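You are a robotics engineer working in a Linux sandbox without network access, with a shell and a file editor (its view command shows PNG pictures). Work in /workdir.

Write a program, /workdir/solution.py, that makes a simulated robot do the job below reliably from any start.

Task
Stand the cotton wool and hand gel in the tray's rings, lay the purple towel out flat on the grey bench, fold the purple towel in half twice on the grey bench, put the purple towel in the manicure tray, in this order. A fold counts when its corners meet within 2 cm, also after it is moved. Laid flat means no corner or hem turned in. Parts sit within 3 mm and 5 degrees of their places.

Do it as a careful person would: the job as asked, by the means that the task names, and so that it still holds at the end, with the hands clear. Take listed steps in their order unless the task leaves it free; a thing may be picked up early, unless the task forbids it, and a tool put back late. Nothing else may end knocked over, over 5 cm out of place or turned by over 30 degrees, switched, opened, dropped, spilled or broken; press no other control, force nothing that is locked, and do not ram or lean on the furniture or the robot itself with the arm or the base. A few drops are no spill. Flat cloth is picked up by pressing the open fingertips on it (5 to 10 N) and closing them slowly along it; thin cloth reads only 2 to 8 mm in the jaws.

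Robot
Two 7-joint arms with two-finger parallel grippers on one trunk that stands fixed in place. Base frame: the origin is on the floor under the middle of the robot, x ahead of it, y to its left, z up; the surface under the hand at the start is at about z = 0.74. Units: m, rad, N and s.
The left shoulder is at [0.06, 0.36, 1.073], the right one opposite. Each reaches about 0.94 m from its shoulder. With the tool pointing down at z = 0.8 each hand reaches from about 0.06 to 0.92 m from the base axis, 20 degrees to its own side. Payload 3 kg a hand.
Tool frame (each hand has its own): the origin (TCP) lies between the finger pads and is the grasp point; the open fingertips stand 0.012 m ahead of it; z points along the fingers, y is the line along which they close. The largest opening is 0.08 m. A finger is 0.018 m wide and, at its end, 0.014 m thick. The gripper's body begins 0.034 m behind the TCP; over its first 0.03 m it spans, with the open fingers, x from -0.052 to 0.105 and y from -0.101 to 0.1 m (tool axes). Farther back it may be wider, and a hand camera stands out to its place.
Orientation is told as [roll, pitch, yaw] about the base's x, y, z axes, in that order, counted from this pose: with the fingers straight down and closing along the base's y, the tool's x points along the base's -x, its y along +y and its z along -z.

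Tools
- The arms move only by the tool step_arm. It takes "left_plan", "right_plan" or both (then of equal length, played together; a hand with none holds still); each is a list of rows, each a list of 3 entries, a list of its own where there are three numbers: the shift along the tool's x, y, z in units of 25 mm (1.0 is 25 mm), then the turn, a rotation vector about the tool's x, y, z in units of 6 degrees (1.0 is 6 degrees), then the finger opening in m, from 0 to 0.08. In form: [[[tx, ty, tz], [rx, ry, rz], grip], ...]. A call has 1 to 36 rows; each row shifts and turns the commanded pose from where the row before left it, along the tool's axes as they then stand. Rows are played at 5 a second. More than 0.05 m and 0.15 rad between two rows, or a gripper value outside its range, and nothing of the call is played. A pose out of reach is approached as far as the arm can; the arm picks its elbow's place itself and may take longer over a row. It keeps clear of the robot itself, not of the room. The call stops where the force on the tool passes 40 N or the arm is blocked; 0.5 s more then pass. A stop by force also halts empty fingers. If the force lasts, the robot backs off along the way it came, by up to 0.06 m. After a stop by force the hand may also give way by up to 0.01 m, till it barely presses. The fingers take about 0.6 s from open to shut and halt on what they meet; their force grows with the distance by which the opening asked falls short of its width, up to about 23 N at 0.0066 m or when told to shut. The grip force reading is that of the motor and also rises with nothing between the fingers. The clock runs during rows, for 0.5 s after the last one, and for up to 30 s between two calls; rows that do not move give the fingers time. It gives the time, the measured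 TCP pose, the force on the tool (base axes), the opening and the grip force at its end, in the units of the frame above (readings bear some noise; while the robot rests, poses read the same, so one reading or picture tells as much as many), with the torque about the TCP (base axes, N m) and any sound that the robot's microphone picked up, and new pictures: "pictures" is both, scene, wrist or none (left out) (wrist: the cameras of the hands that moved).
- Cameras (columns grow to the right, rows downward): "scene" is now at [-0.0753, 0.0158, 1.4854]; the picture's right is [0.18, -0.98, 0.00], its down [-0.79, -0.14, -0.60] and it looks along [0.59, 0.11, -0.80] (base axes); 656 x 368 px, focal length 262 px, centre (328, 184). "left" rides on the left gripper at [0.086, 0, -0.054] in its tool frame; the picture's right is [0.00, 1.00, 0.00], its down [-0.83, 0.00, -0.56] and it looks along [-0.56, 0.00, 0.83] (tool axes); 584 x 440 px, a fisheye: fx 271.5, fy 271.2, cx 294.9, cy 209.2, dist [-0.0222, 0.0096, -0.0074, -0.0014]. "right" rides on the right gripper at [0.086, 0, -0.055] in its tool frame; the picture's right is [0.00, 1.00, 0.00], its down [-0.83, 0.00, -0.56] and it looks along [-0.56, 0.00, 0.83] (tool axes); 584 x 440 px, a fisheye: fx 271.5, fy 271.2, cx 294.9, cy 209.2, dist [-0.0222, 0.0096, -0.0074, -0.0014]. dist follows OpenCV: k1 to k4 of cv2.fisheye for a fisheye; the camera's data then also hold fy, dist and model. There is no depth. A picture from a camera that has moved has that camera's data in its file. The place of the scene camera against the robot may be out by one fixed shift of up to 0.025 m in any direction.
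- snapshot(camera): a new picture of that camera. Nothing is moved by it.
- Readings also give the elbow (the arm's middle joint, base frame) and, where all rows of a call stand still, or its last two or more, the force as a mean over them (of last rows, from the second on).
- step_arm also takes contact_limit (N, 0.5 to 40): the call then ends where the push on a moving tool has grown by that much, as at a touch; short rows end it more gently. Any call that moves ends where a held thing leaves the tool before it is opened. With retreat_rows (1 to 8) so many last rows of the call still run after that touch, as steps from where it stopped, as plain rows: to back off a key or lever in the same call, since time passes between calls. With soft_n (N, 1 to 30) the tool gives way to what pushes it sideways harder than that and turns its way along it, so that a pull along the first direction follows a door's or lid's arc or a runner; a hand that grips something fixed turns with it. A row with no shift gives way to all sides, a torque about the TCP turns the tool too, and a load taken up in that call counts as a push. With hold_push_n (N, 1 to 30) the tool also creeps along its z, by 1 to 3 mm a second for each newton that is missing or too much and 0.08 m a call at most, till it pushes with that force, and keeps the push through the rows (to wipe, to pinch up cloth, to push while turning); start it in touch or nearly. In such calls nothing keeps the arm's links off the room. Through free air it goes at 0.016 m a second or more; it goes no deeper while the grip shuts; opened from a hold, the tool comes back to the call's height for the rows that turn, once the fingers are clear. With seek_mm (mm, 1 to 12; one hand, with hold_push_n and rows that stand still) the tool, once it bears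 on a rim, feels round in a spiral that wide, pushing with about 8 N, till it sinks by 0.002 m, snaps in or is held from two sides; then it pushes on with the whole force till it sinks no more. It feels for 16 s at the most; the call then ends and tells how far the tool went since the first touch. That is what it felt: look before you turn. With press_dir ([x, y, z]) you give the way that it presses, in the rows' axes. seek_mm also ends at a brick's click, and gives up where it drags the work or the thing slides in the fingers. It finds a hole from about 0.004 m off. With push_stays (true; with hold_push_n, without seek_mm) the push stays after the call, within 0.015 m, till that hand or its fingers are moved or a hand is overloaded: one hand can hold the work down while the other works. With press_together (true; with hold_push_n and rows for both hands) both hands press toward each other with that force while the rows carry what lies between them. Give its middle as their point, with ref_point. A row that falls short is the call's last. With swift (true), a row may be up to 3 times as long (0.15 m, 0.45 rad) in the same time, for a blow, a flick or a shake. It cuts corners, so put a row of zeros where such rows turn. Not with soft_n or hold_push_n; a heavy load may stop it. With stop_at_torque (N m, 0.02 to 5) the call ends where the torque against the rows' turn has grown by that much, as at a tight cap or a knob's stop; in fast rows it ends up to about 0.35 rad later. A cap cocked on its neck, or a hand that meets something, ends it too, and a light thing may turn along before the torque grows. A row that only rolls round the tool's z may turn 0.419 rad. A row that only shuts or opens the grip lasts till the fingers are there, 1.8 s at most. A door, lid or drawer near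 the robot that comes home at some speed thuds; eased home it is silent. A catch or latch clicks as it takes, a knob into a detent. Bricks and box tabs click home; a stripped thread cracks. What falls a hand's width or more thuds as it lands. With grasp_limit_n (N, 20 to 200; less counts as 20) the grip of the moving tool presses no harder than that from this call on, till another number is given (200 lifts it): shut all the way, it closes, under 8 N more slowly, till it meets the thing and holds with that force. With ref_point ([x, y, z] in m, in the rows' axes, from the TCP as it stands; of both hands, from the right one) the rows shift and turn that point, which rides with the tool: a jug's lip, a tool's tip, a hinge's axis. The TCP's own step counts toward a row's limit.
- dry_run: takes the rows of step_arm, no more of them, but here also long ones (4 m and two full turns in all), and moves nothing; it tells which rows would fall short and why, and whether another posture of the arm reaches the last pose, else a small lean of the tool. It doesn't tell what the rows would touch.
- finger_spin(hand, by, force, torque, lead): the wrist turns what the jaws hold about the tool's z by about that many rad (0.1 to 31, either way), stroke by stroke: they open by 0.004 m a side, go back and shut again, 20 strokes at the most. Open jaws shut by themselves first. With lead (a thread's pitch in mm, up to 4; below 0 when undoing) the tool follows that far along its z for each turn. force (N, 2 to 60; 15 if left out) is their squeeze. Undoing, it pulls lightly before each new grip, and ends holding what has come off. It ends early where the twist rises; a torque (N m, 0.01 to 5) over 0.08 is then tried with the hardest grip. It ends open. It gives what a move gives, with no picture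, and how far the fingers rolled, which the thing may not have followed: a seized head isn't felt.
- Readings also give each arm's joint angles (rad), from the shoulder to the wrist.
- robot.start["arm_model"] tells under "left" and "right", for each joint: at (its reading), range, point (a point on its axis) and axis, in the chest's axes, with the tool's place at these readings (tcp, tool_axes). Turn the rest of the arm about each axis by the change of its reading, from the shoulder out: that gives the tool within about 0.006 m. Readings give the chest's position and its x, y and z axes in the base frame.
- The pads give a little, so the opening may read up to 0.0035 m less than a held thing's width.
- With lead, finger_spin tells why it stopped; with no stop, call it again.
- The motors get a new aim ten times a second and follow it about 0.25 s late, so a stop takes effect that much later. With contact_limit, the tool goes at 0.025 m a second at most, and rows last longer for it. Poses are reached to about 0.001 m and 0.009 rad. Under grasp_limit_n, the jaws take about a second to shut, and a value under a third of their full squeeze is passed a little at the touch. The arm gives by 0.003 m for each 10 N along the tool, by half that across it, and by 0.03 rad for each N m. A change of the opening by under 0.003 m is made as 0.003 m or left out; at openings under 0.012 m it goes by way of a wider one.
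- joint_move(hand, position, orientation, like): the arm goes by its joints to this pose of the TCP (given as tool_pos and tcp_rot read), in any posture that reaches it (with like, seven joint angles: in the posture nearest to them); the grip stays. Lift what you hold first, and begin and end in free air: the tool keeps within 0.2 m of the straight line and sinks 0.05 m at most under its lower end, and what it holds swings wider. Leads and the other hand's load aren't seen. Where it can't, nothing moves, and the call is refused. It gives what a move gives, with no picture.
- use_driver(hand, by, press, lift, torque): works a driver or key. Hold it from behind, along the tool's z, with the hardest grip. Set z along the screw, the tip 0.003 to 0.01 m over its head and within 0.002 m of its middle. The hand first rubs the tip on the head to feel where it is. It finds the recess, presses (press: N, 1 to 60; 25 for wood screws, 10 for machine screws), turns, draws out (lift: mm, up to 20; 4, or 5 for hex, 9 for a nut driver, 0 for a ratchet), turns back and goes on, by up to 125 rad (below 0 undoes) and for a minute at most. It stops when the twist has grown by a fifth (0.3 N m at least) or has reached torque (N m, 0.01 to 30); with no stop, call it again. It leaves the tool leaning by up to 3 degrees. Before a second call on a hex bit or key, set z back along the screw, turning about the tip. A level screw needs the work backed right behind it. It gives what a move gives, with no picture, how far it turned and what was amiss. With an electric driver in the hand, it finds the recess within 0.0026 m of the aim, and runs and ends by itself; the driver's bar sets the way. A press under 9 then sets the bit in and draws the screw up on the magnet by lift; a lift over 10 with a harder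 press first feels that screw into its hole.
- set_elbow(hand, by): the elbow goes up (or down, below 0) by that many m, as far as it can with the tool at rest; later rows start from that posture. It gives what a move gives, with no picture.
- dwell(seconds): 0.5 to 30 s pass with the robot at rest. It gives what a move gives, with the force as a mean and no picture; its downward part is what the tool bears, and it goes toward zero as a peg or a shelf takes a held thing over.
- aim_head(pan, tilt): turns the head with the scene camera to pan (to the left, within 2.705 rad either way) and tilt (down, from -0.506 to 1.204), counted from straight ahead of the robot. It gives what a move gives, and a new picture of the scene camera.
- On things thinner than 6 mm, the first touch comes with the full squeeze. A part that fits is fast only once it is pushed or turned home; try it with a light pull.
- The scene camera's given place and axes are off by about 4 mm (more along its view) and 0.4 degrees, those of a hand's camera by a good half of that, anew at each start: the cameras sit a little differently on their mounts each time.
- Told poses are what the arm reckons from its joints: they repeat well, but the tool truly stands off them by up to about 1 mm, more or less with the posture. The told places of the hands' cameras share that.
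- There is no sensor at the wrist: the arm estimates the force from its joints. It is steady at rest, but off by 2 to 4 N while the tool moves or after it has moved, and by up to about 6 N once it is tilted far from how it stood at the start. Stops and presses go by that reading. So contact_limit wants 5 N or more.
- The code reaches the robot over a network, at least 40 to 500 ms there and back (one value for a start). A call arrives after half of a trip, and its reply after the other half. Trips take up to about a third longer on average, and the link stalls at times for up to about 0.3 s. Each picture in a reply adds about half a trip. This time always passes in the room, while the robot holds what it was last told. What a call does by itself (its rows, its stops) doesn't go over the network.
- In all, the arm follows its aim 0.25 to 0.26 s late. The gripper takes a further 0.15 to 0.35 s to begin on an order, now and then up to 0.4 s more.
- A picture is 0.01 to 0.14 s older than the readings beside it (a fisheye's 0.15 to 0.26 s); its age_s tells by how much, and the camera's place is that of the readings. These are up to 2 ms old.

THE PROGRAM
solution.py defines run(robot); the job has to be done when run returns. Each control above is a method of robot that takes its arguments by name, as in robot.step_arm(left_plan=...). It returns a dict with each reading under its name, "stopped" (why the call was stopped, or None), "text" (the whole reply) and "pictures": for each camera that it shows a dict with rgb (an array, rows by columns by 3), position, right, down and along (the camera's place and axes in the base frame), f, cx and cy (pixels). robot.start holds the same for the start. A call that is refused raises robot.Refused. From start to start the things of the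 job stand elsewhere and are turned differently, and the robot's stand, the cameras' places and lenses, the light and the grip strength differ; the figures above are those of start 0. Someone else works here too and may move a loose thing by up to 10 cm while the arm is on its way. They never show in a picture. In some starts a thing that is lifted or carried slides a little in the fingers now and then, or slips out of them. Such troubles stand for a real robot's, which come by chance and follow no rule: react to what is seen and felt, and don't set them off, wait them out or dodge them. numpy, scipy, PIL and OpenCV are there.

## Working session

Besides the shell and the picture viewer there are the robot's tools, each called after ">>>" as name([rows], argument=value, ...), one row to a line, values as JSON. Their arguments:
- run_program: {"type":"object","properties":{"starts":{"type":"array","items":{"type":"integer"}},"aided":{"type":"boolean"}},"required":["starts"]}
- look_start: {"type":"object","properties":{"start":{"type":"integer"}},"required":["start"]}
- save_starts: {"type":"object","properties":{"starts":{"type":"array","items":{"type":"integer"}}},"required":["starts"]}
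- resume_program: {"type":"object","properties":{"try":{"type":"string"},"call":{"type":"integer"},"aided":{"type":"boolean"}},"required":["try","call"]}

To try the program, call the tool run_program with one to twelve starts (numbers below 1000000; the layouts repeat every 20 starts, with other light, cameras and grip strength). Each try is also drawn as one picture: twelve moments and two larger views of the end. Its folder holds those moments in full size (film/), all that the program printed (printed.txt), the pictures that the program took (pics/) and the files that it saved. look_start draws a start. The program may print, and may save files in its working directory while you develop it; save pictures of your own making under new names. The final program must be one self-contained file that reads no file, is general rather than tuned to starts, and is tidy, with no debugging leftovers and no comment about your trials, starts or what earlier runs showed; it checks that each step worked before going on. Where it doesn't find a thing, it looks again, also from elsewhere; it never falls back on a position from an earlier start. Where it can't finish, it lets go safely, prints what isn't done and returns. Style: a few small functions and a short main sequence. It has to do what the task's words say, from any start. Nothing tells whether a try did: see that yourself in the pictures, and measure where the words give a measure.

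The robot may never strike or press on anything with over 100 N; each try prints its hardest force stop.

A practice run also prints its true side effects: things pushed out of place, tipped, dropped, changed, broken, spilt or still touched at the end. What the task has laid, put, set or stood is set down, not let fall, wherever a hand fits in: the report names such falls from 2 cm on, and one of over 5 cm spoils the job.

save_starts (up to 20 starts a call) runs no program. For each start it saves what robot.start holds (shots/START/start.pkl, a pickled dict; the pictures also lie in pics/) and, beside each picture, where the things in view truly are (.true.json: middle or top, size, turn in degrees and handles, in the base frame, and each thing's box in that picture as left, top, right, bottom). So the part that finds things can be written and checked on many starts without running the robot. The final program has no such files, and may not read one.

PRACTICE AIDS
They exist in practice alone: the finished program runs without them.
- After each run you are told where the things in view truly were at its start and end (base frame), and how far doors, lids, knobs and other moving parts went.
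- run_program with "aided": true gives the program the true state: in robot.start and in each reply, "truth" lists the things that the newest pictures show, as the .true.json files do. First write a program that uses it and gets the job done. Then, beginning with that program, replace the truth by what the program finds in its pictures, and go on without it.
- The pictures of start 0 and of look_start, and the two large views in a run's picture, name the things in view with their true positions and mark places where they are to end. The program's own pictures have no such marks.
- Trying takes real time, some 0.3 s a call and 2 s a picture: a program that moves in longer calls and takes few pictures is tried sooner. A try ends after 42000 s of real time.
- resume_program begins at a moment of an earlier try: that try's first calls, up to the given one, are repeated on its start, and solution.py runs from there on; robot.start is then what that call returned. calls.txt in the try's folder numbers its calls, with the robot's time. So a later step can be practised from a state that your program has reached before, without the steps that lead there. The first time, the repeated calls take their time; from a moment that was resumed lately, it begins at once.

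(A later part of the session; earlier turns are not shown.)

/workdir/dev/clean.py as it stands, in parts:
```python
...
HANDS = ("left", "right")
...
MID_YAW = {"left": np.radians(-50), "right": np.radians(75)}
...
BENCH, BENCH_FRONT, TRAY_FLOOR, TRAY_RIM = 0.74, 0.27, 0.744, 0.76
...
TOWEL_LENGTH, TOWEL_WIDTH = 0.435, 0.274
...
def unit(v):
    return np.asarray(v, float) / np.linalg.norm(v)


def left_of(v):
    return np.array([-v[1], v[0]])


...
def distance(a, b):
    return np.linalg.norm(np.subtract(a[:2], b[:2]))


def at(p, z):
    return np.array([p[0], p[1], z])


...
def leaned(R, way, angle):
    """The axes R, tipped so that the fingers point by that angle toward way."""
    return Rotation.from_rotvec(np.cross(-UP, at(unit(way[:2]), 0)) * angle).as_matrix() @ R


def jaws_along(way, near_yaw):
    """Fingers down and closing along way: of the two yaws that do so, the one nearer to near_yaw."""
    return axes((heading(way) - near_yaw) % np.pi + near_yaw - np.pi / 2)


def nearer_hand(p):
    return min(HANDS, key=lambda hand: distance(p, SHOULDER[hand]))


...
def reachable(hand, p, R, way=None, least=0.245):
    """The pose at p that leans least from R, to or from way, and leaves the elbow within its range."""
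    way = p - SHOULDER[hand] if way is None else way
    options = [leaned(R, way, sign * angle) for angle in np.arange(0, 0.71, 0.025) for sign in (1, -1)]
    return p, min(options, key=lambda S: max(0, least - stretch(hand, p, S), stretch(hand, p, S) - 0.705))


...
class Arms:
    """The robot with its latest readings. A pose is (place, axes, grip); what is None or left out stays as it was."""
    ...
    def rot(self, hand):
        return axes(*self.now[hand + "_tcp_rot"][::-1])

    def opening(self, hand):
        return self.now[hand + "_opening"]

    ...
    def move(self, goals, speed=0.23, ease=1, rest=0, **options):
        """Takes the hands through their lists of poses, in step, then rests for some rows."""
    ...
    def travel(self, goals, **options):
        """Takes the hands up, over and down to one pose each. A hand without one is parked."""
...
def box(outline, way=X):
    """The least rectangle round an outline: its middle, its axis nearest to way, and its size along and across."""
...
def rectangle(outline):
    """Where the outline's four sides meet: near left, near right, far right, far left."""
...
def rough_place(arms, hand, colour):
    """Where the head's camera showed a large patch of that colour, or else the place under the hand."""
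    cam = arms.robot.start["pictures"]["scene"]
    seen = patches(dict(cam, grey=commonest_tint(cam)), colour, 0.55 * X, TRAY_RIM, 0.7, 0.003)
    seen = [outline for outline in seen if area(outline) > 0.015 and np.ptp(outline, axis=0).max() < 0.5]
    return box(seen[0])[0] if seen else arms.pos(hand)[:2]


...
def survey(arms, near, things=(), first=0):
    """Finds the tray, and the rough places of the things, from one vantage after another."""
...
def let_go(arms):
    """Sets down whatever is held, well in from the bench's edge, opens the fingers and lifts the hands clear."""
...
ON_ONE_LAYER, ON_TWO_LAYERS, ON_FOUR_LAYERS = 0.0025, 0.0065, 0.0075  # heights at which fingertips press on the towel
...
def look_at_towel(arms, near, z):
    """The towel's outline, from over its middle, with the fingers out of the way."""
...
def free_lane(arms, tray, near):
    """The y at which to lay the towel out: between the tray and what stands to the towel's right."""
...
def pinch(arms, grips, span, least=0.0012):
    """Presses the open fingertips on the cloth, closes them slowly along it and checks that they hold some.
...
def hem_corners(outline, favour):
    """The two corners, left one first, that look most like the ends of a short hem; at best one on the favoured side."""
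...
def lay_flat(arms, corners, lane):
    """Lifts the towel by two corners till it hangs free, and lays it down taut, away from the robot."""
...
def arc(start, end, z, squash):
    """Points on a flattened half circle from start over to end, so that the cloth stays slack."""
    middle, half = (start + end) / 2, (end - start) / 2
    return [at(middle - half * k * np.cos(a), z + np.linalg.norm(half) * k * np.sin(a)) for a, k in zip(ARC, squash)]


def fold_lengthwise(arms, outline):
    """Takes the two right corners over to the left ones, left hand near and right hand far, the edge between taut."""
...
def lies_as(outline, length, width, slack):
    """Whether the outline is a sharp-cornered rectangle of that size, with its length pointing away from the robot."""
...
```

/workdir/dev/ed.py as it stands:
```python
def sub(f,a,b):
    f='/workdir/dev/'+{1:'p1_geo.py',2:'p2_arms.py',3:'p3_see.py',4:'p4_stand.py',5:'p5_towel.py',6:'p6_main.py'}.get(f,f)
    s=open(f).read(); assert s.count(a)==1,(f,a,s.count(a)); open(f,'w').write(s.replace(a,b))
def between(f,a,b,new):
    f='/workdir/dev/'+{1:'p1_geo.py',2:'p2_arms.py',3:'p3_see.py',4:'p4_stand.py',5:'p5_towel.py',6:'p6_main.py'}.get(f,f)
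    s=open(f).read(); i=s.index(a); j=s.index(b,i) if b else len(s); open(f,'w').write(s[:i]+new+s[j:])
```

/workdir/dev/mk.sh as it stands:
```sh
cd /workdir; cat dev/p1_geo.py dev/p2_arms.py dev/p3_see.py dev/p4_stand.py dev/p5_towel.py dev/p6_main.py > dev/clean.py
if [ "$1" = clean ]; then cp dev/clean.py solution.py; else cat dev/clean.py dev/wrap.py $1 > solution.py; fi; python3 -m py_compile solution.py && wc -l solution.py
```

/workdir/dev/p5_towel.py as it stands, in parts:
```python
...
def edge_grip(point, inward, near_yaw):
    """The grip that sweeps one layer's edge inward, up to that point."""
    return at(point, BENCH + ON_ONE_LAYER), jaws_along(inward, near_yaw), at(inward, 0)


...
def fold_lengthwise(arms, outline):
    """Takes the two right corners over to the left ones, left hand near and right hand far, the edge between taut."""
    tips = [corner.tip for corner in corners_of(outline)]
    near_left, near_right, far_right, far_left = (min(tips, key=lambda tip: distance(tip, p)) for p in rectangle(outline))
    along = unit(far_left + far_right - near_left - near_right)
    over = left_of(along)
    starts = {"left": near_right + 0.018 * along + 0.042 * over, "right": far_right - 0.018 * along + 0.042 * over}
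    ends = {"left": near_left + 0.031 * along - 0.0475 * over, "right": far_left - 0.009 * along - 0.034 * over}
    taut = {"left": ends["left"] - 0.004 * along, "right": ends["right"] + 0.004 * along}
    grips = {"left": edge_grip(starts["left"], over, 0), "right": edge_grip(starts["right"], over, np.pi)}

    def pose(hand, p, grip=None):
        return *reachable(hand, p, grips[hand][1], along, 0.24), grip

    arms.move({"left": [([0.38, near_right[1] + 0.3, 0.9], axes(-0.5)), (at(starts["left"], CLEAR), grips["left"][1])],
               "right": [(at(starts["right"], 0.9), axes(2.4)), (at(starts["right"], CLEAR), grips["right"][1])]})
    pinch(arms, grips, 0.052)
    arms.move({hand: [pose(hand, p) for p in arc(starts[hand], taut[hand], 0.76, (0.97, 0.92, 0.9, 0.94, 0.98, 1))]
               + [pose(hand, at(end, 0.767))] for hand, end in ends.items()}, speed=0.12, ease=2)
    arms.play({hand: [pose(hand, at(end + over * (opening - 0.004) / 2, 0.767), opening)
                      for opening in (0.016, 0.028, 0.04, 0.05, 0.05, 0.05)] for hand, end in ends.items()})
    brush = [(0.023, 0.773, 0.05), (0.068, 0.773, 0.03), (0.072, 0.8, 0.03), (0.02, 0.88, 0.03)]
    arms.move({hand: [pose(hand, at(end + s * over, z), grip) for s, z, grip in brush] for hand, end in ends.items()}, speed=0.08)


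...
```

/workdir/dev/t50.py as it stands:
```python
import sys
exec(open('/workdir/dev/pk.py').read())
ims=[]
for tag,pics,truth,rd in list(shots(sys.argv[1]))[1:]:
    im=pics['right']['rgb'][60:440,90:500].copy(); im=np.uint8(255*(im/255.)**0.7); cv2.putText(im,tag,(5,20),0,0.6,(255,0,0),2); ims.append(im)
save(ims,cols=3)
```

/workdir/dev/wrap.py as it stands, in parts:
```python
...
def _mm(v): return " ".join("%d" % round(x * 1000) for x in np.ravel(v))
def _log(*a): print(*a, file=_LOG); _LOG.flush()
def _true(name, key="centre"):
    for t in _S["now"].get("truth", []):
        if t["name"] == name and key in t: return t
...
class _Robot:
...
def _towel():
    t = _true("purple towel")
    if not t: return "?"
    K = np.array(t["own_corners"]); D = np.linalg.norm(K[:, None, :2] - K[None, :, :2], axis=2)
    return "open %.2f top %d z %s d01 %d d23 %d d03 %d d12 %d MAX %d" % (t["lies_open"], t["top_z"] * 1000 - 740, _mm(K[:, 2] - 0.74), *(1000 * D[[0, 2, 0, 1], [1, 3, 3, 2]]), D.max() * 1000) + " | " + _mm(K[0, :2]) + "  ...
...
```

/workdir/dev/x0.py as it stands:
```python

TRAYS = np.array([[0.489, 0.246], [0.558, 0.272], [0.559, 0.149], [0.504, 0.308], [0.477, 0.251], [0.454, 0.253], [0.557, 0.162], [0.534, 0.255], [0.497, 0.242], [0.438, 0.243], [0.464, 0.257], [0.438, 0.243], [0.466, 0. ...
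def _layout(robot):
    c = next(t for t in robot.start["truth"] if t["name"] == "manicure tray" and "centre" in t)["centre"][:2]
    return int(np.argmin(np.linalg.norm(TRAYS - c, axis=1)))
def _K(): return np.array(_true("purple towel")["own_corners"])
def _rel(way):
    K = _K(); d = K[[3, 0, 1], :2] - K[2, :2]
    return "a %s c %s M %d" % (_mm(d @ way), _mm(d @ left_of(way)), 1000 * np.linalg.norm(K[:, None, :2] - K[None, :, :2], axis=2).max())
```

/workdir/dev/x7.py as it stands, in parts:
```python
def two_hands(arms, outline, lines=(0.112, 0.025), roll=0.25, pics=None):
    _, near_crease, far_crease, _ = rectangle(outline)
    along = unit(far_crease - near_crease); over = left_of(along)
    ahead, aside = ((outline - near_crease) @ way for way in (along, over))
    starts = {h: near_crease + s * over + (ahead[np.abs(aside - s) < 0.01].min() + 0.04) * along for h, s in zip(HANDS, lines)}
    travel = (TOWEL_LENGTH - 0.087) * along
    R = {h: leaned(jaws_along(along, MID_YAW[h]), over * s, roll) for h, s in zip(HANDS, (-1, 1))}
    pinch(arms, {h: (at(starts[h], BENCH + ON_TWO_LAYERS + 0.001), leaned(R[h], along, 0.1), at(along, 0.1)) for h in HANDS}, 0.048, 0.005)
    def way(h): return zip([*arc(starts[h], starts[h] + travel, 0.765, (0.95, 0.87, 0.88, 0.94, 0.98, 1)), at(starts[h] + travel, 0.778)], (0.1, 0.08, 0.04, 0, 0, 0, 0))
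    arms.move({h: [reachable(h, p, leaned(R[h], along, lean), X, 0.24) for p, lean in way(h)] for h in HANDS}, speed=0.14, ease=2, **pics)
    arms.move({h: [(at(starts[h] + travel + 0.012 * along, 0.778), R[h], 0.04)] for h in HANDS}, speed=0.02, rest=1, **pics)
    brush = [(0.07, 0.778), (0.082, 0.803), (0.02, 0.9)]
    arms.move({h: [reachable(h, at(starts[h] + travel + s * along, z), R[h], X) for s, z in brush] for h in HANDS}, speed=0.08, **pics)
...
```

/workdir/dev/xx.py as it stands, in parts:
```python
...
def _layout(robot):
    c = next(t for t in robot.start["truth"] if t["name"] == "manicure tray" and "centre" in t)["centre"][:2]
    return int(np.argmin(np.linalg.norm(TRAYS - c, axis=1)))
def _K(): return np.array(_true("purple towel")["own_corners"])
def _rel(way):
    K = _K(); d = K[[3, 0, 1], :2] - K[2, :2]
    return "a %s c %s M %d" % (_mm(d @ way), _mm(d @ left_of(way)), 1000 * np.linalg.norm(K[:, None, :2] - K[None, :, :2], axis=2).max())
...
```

```bash
cd /workdir; cat runs/035_start305/log.txt | cut -c1-400
```

```text
open 0.52 top 25 z 18 5 3 21 d01 17 d23 12 d03 427 d12 433 MAX 443 | 340 35 rel -16 -7, 417 -12, 427 -20
  REACH 2 pinch ['left hand out of reach, approached as far as the arm can: row 11 (row 11: the arm would meet the other arm; short by 0.024 m and 0.0 rad)'] [0.468, 0.295, 0.396, 2.698, 0.063, -0.073, -0.843] [0.091, 0.419, 0.829, 2.782, 0.867, -0.291, -1.597]
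  F2 l x 338 o 478 c0 4 25 -2 c1 -14 18 -12 c2 419 13
  F2 r x 346 o 51 c0 16 114 7 c1 13 104 -2 c2 405 107
  F2 l x 360 o 46 c0 3 20 6 c1 -1 12 -4 c2 391 14
  5 pinch SETBACK the towel is not in the fingers
^^^^^^^^^^^^^^^^^^^^^^^^^^^^^^^^^^^^^^^^^^^^^^^^^^^^^^^^
  File "solution.py", line 913, in g
    try: out = f(*args, **kw)
               ~^^^^^^^^^^^^^
  File "solution.py", line 647, in pinch
    raise Setback("the towel is not in the fingers")
<run_path>.Setback: the towel is not in the fingers
 t: 143.7
left_tool_pos: [0.3597, 0.0095, 0.7609]
left_tcp_rot: [0.101, -0.248, -1.63]
left_wrist_force: [1.0, 1.1, 4.7]
left_wrist_torque: [-0.3, 0.01, 0.22]
left_opening: 0.0046
left_grip_force: 43.0
left_joint angles: [0.546, 0.489, 0.271, 2.602, 0.035, -0.175, -0.881]
left_elbow: [0.2351, 0.2279, 1.315]
right_tool_pos: [0.3463, -0.0828, 0.7612]
right_tcp_rot: [-0.107, -0.251, 1.569]
right_wrist_force: [-1.6, 3.3, 1.2]
right_wrist_torque: [-0.22, -0.08, -0.34]
right_opening: 0.0051
right_grip_force: 43.5
right_joint angles: [0.073, 0.562, 0.777, 2.705, 0.84, -0.36, -1.679]
right_elbow: [0.273, -0.286, 1.3089]
left joints allow a turn about the tool's z of: [4.014, 0.0]
right joints allow a turn about the tool's z of: [1.222, -4.014]
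chest position: [-0.0, -0.0001, 1.073]
chest axes: [[1.0, 0.0, 0.0], [0.0, 1.0, 0.0], [0.0, 0.0, 1.0]]
head pan, tilt: [0.215, 0.942]
```

```bash
cd /workdir; python3 - <<'E'
s=open('dev/x7.py').read()
s=s.replace("    pinch(arms, {h:","    arms.travel({h: (at(starts[h] + 0.04 * s * over, 0.87), R[h], 0.048) for h, s in zip(HANDS, (1, -1))})\n    pinch(arms, {h:").replace("0.048, 0.005)","0.048, 0.003)").replace("lines=(0.112, 0.025), roll=0.25","lines=(0.108, 0.018), roll=0.18").replace("ON_TWO_LAYERS + 0.001","ON_TWO_LAYERS")
open('dev/x7.py','w').write(s)
E
sh dev/mk.sh dev/x7.py
```

```text
949 solution.py
```

>>> resume_program(try="033_start305", call=55, aided=true)

```text
start 305: the program ran to its end; ended at 143 s after 5 calls; force stops 1, the hardest at 47 N; side effects: mt towel is still touched; picture: runs/036_start305/film.png
truly, at the start (base frame, m): manicure tray middle [0.454, 0.253, 0.75], turned -174.0 degrees; cotton wool jar middle [0.509, 0.51, 0.774], turned -90.0 degrees; hand gel bottle middle [0.419, 0.483, 0.784], turned -100.0 degrees; purple towel middle [0.456, -0.128, 0.76], its own corners [[0.514, -0.091, 0.743], [0.459, -0.02, 0.743], [0.356, -0.043, 0.744], [0.396, -0.303, 0.752]], 34% lying open; grey bench top [0.647, -0.31, 0.74], turned 90.0 degrees; manicure tray top [0.41, 0.248, 0.744], turned 6.0 degrees; black powder jar middle [0.546, -0.39, 0.761], turned -90.0 degrees; yellow powder jar middle [0.611, -0.39, 0.761], turned -90.0 degrees; green lacquer bottle middle [0.676, -0.39, 0.774], turned -90.0 degrees; purple powder jar middle [0.546, -0.455, 0.761], turned -90.0 degrees; red lacquer bottle middle [0.741, -0.39, 0.774], turned -90.0 degrees; beige powder jar middle [0.611, -0.455, 0.761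], turned -90.0 degrees; orange lacquer bottle middle [0.676, -0.455, 0.774], turned -90.0 degrees; blue lacquer bottle middle [0.741, -0.455, 0.774], turned -90.0 degrees; stepped side middle [0.639, -0.519, 0.801], turned -90.0 degrees
truly, at the end (base frame, m): manicure tray middle [0.454, 0.253, 0.75], turned -174.0 degrees; cotton wool jar middle [0.558, 0.204, 0.778], turned -89.0 degrees; hand gel bottle middle [0.547, 0.325, 0.788], turned -105.0 degrees; purple towel middle [0.536, -0.038, 0.746], its own corners [[0.337, 0.035, 0.757], [0.328, 0.027, 0.746], [0.748, 0.021, 0.743], [0.758, 0.012, 0.761]], 50% lying open; manicure tray top [0.41, 0.248, 0.744], turned 6.0 degrees; black powder jar middle [0.546, -0.39, 0.761], turned -90.0 degrees; yellow powder jar middle [0.611, -0.39, 0.761], turned -90.0 degrees; purple powder jar middle [0.546, -0.455, 0.761], turned -90.0 degrees
```

```bash
cd /workdir; cat runs/036_start305/log.txt | cut -c1-300 | head -20; cd dev; python3 t50.py 036_start305
```

```text
open 0.52 top 25 z 18 5 3 21 d01 17 d23 12 d03 427 d12 433 MAX 443 | 340 35 rel -16 -7, 417 -12, 427 -20
  REACH 3 pinch ['left hand out of reach, approached as far as the arm can: row 3 (row 3: the arm would meet the other arm; short by 0.022 m and 0.0 rad)'] [0.674, 0.288, 0.182, 2.665, -0.136, -0.012, -0.628] [0.398, 0.318, 0.52, 2.81, 0.691, -0.201, -1.36]
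  F2 l x 338 o 478 c0 5 29 0 c1 -13 24 -12 c2 419 18
  STOP 5 pinch the force on the tool passed its limit at 47 N (the readings
  F2 r x 329 o 242 c0 9 122 1 c1 -1 115 -11 c2 419 109
  5 pinch SETBACK stopped in row 3 (right hand): the force on the tool passed its limit 
^^^^^^^^^^^
  File "solution.py", line 151, in play
    raise Setback(self.now["stopped"] or "a pose is out of reach")
<run_path>.Setback: stopped in row 3 (right hand): the force on the tool passed its limit at 47 N (the readings are from after the stop); the commanded pose is now the measured one
 t: 143.3
left_tool_pos: [0.343, 0.0045, 0.758]
left_tcp_rot: [0.11, -0.178, -1.63]
left_wrist_force: [0.0, -0.1, 4.7]
left_wrist_torque: [-0.01, -0.01, 0.25]
left_opening: 0.0265
left_grip_force: 0.2
left_joint angles: [0.784, 0.464, 0.065, 2.602, -0.154, -0.127, -0.627]
left_elbow: [0.209, 0.205, 1.319]
right_tool_pos: [0.3293, -0.0883, 0.7564]Traceback (most recent call last):
  File "/workdir/dev/t50.py", line 6, in <module>
    save(ims,cols=3)
    ~~~~^^^^^^^^^^^^
  File "<string>", line 22, in save
ValueError: max() iterable argument is empty
```

```bash
cd /workdir
python3 - <<'E'
exec(open('/workdir/dev/ed.py').read())
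between(5,'    ends = {"left": near_left + 0.031','    grips = {"left": edge_grip(starts','    ends = {"left": near_left + 0.028 * along - 0.048 * over, "right": far_left - 0.012 * along - 0.036 * over}\n')
E
sed -n '/^def fold_lengthwise/,/^def fold_across/p' dev/p5_towel.py; cat dev/ed.py
```

```text
def fold_lengthwise(arms, outline):
    """Takes the two right corners over to the left ones, left hand near and right hand far, the edge between taut."""
    tips = [corner.tip for corner in corners_of(outline)]
    near_left, near_right, far_right, far_left = (min(tips, key=lambda tip: distance(tip, p)) for p in rectangle(outline))
    along = unit(far_left + far_right - near_left - near_right)
    over = left_of(along)
    starts = {"left": near_right + 0.018 * along + 0.042 * over, "right": far_right - 0.018 * along + 0.042 * over}
    ends = {"left": near_left + 0.028 * along - 0.048 * over, "right": far_left - 0.012 * along - 0.036 * over}
    grips = {"left": edge_grip(starts["left"], over, 0), "right": edge_grip(starts["right"], over, np.pi)}

    def pose(hand, p, grip=None):
        return *reachable(hand, p, grips[hand][1], along, 0.24), grip

    arms.move({"left": [([0.38, near_right[1] + 0.3, 0.9], axes(-0.5)), (at(starts["left"], CLEAR), grips["left"][1])],
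               "right": [(at(starts["right"], 0.9), axes(2.4)), (at(starts["right"], CLEAR), grips["right"][1])]})
    pinch(arms, grips, 0.052)
    arms.move({hand: [pose(hand, p) for p in arc(starts[hand], taut[hand], 0.76, (0.97, 0.92, 0.9, 0.94, 0.98, 1))]
               + [pose(hand, at(end, 0.767))] for hand, end in ends.items()}, speed=0.12, ease=2)
    arms.play({hand: [pose(hand, at(end + over * (opening - 0.004) / 2, 0.767), opening)
                      for opening in (0.016, 0.028, 0.04, 0.05, 0.05, 0.05)] for hand, end in ends.items()})
    brush = [(0.023, 0.773, 0.05), (0.068, 0.773, 0.03), (0.072, 0.8, 0.03), (0.02, 0.88, 0.03)]
    arms.move({hand: [pose(hand, at(end + s * over, z), grip) for s, z, grip in brush] for hand, end in ends.items()}, speed=0.08)


def fold_across(arms, outline):
def sub(f,a,b):
    f='/workdir/dev/'+{1:'p1_geo.py',2:'p2_arms.py',3:'p3_see.py',4:'p4_stand.py',5:'p5_towel.py',6:'p6_main.py'}.get(f,f)
    s=open(f).read(); assert s.count(a)==1,(f,a,s.count(a)); open(f,'w').write(s.replace(a,b))
def between(f,a,b,new):
    f='/workdir/dev/'+{1:'p1_geo.py',2:'p2_arms.py',3:'p3_see.py',4:'p4_stand.py',5:'p5_towel.py',6:'p6_main.py'}.get(f,f)
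    s=open(f).read(); i=s.index(a); j=s.index(b,i) if b else len(s); open(f,'w').write(s[:i]+new+s[j:])
```

```bash
cd /workdir; python3 - <<'E'
exec(open('/workdir/dev/ed.py').read())
sub(5,'arc(starts[hand], taut[hand], 0.76','arc(starts[hand], end, 0.76')
sub(5,'Takes the two right corners over to the left ones, left hand near and right hand far, the edge between taut.','Takes the two right corners over to the left ones, the left hand near and the right hand far.')
E
cat > dev/x8.py <<'E'
def stand_things(arms): return survey(arms, rough_place(arms, "left", "pink"))[0]
VARS = {"A": dict(), "B": dict(side=0.078), "C": dict(back=0.22), "D": dict(brush_z=0.795)}
def fold2(arms, outline, side=0.092, back=0.0, brush_z=0.778, drop=0.778):
    _, near_crease, far_crease, _ = rectangle(outline)
    along = unit(far_crease - near_crease)
    line = near_crease + side * left_of(along)
    ahead, aside = ((outline - line) @ way for way in (along, left_of(along)))
    edge = line + ahead[np.abs(aside) < 0.01].min() * along
    start, end = edge + 0.04 * along, edge + (TOWEL_LENGTH - 0.049) * along
    hand = nearer_hand(end)
    R = jaws_along(along, MID_YAW[hand]); r0 = _rel(along); K0 = _K()
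    pinch(arms, {hand: (at(start, BENCH + ON_TWO_LAYERS), leaned(R, along, 0.1), at(along, 0.1))}, 0.048, 0.005); o = arms.opening(hand)
    way = list(zip([*arc(start, end, 0.765, (0.95, 0.87, 0.88, 0.94, 0.98, 1)), at(end, drop)], (0.1, 0.08, 0.04, -back / 2, -back, -back, -back)))
    poses = [reachable(hand, p, leaned(R, along, lean), X, 0.24) for p, lean in way]
    arms.move({hand: poses}, speed=0.14, ease=2); o2 = arms.opening(hand); lean = np.arcsin(arms.rot(hand)[:2, 2] @ along)
    arms.move({hand: [(*reachable(hand, at(end + 0.012 * along, drop), leaned(R, along, -back), X), 0.04)]}, speed=0.02, rest=1); r1 = _rel(along)
    brush = [(0.07, brush_z), (0.082, 0.803), (0.02, 0.9)]
    arms.move({hand: [reachable(hand, at(end + s * along, z), R, X) for s, z in brush]}, speed=0.08)
    d = K0[[0, 3], :2] - K0[[1, 2], :2]
    return hand, along, "%s o %d %d lean %.2f n %s far %s > %s top %d" % (hand[0], o * 1e4, o2 * 1e4, lean, _mm([d[0] @ along, d[0] @ left_of(along)]), _mm([d[1] @ along, d[1] @ left_of(along)]), _rel(along), _true("purple towel")["top_z"] * 1000 - 740)
def unfold(arms, hand, along):
    K = _K(); edge = K[0, :2] - 0.048 * left_of(along) - 0.002 * along
    start, end = edge - 0.04 * along, edge - (TOWEL_LENGTH - 0.04) * along
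    R = jaws_along(along, MID_YAW[hand])
    pinch(arms, {hand: (at(start, BENCH + 0.0155), leaned(R, -along, 0.0), at(-along, 0.0))}, 0.05, 0.003); o = arms.opening(hand)
    arms.move({hand: [reachable(hand, p, R, X, 0.24) for p in [*arc(start, end, 0.765, (0.95, 0.9, 0.92, 0.97, 1, 1)), at(end, 0.768)]]}, speed=0.16, ease=2)
    arms.move({hand: [(at(end - 0.012 * along, 0.768), None, 0.04)]}, speed=0.03, rest=1)
    arms.move({hand: [reachable(hand, at(end - s * along, z), R, X) for s, z in [(0.06, 0.768), (0.065, 0.8), (0.0, 0.88)]]}, speed=0.1)
    _log("UNFOLD o %d" % (o * 1e4), _towel())
def cycles(arms, near, first, count):
    for k in range(count):
        outline = look_at_towel(arms, near, BENCH + 0.007); K = _K(); near = box(outline)[0]
        if not lies_as(outline, TOWEL_LENGTH, TOWEL_WIDTH / 2, 0.03) or distance(K[0], K[1]) > 0.025 or distance(K[2], K[3]) > 0.025: return
        name = list(VARS)[(first + k) % len(VARS)]
        hand, along, note = fold2(arms, outline, **VARS[name])
        if not _true("purple towel"): return
        _log("TRIAL", name, k, note)
        if k < count - 1: unfold(arms, hand, along)
def run(robot):
    try:
        arms = Arms(_Robot(robot))
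        if robot.start["t"] > 1: return cycles(arms, np.array(_true("purple towel")["centre"][:2]), 1, 3)
        tray = stand_things(arms); near = rough_place(arms, "right", "purple"); lane = free_lane(arms, tray, near)
        for attempt in range(4):
            try:
                outline = look_at_towel(arms, near, BENCH + 0.004)
                if attempt and lies_as(outline, TOWEL_LENGTH, TOWEL_WIDTH, 0.013): fold_lengthwise(arms, outline); break
                lay_flat(arms, hem_corners(outline, X if attempt % 2 else -X), lane); near = np.array([0.54, lane])
            except Setback: let_go(arms)
        cycles(arms, near + 0.07 * Y, _layout(robot), 4)
    except Exception: _log(_tb.format_exc()[-300:])
E
cat dev/x0.py dev/x8.py > dev/xx.py; sh dev/mk.sh dev/xx.py
```

```text
985 solution.py
```

>>> resume_program(try="033_start305", call=55, aided=true)

```text
start 305: the program ran to its end; ended at 215 s after 38 calls; force stops 0; side effects: none; picture: runs/037_start305/film.png
truly, at the start (base frame, m): manicure tray middle [0.454, 0.253, 0.75], turned -174.0 degrees; cotton wool jar middle [0.509, 0.51, 0.774], turned -90.0 degrees; hand gel bottle middle [0.419, 0.483, 0.784], turned -100.0 degrees; purple towel middle [0.456, -0.128, 0.76], its own corners [[0.514, -0.091, 0.743], [0.459, -0.02, 0.743], [0.356, -0.043, 0.744], [0.396, -0.303, 0.752]], 34% lying open; grey bench top [0.647, -0.31, 0.74], turned 90.0 degrees; manicure tray top [0.41, 0.248, 0.744], turned 6.0 degrees; black powder jar middle [0.546, -0.39, 0.761], turned -90.0 degrees; yellow powder jar middle [0.611, -0.39, 0.761], turned -90.0 degrees; green lacquer bottle middle [0.676, -0.39, 0.774], turned -90.0 degrees; purple powder jar middle [0.546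, -0.455, 0.761], turned -90.0 degrees; red lacquer bottle middle [0.741, -0.39, 0.774], turned -90.0 degrees; beige powder jar middle [0.611, -0.455, 0.761], turned -90.0 degrees; orange lacquer bottle middle [0.676, -0.455, 0.774], turned -90.0 degrees; blue lacquer bottle middle [0.741, -0.455, 0.774], turned -90.0 degrees; stepped side middle [0.639, -0.519, 0.801], turned -90.0 degrees
truly, at the end (base frame, m): manicure tray middle [0.454, 0.253, 0.75], turned -174.0 degrees; cotton wool jar middle [0.558, 0.204, 0.778], turned -89.0 degrees; hand gel bottle middle [0.547, 0.325, 0.788], turned -105.0 degrees; purple towel middle [0.641, -0.037, 0.752], its own corners [[0.754, 0.022, 0.758], [0.739, 0.023, 0.765], [0.744, 0.026, 0.743], [0.752, 0.023, 0.753]], 27% lying open; grey bench top [0.647, -0.31, 0.74], turned 90.0 degrees; manicure tray top [0.41, 0.248, 0.744], turned 6.0 degrees; yellow powder jar middle [0.611, -0.39, 0.761], turned -90.0 degrees; black powder jar middle [0.546, -0.39, 0.761], turned -90.0 degrees
```

```bash
cd /workdir; cat runs/037_start305/log.txt | cut -c1-200 | head -20
```

```text
1 132s lies_as True size 459 141 deg -3 blunt 8 3 2 3 err 2 6, -9 -132, -8 -132, 3 1
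5 140s pinch o 64
TRIAL B 0 r o 64 62 lean 0.01 n 16 7 far 10 -8 > a 10 16 6 c -6 -16 -14 M 22 top 41
12 155s pinch o 83
UNFOLD o 83 open 0.52 top 30 z 11 4 3 20 d01 11 d23 12 d03 434 d12 435 MAX 445 | 327 24 rel -11 -1, 424 -2, 434 -10
16 165s lies_as True size 454 141 deg -1 blunt 6 1 1 7 err -5 5, 0 -130, -11 -128, 2 8
20 173s pinch o 76
TRIAL C 1 r o 76 46 lean -0.22 n 11 1 far 10 -8 > a 11 9 -9 c -3 1 -2 M 20 top 44
27 188s pinch o 67
UNFOLD o 67 open 0.52 top 30 z 10 4 3 18 d01 7 d23 11 d03 433 d12 430 MAX 440 | 323 36 rel -7 -3, 423 -10, 433 -16
31 198s lies_as True size 451 139 deg -2 blunt 3 3 3 3 err -3 1, -10 -133, -6 -135, 1 1
35 206s pinch o 80
TRIAL D 2 r o 80 78 lean 0.01 n 7 3 far 10 -6 > a 8 10 -5 c -3 -4 -3 M 15 top 44
```

```bash
cd /workdir; python3 - <<'E'
s=open('dev/x8.py').read()
s=s.replace('''        _log("TRIAL", name, k, note)
''','''        _log("TRIAL", name, k, note); look_at_towel(arms, near + 0.11 * X, BENCH + 0.01)
''').replace("_layout(robot), 4)","_layout(robot), 5)")
open('dev/x8.py','w').write(s)
E
cat dev/x0.py dev/x8.py > dev/xx.py; sh dev/mk.sh dev/xx.py
```

```text
985 solution.py
```

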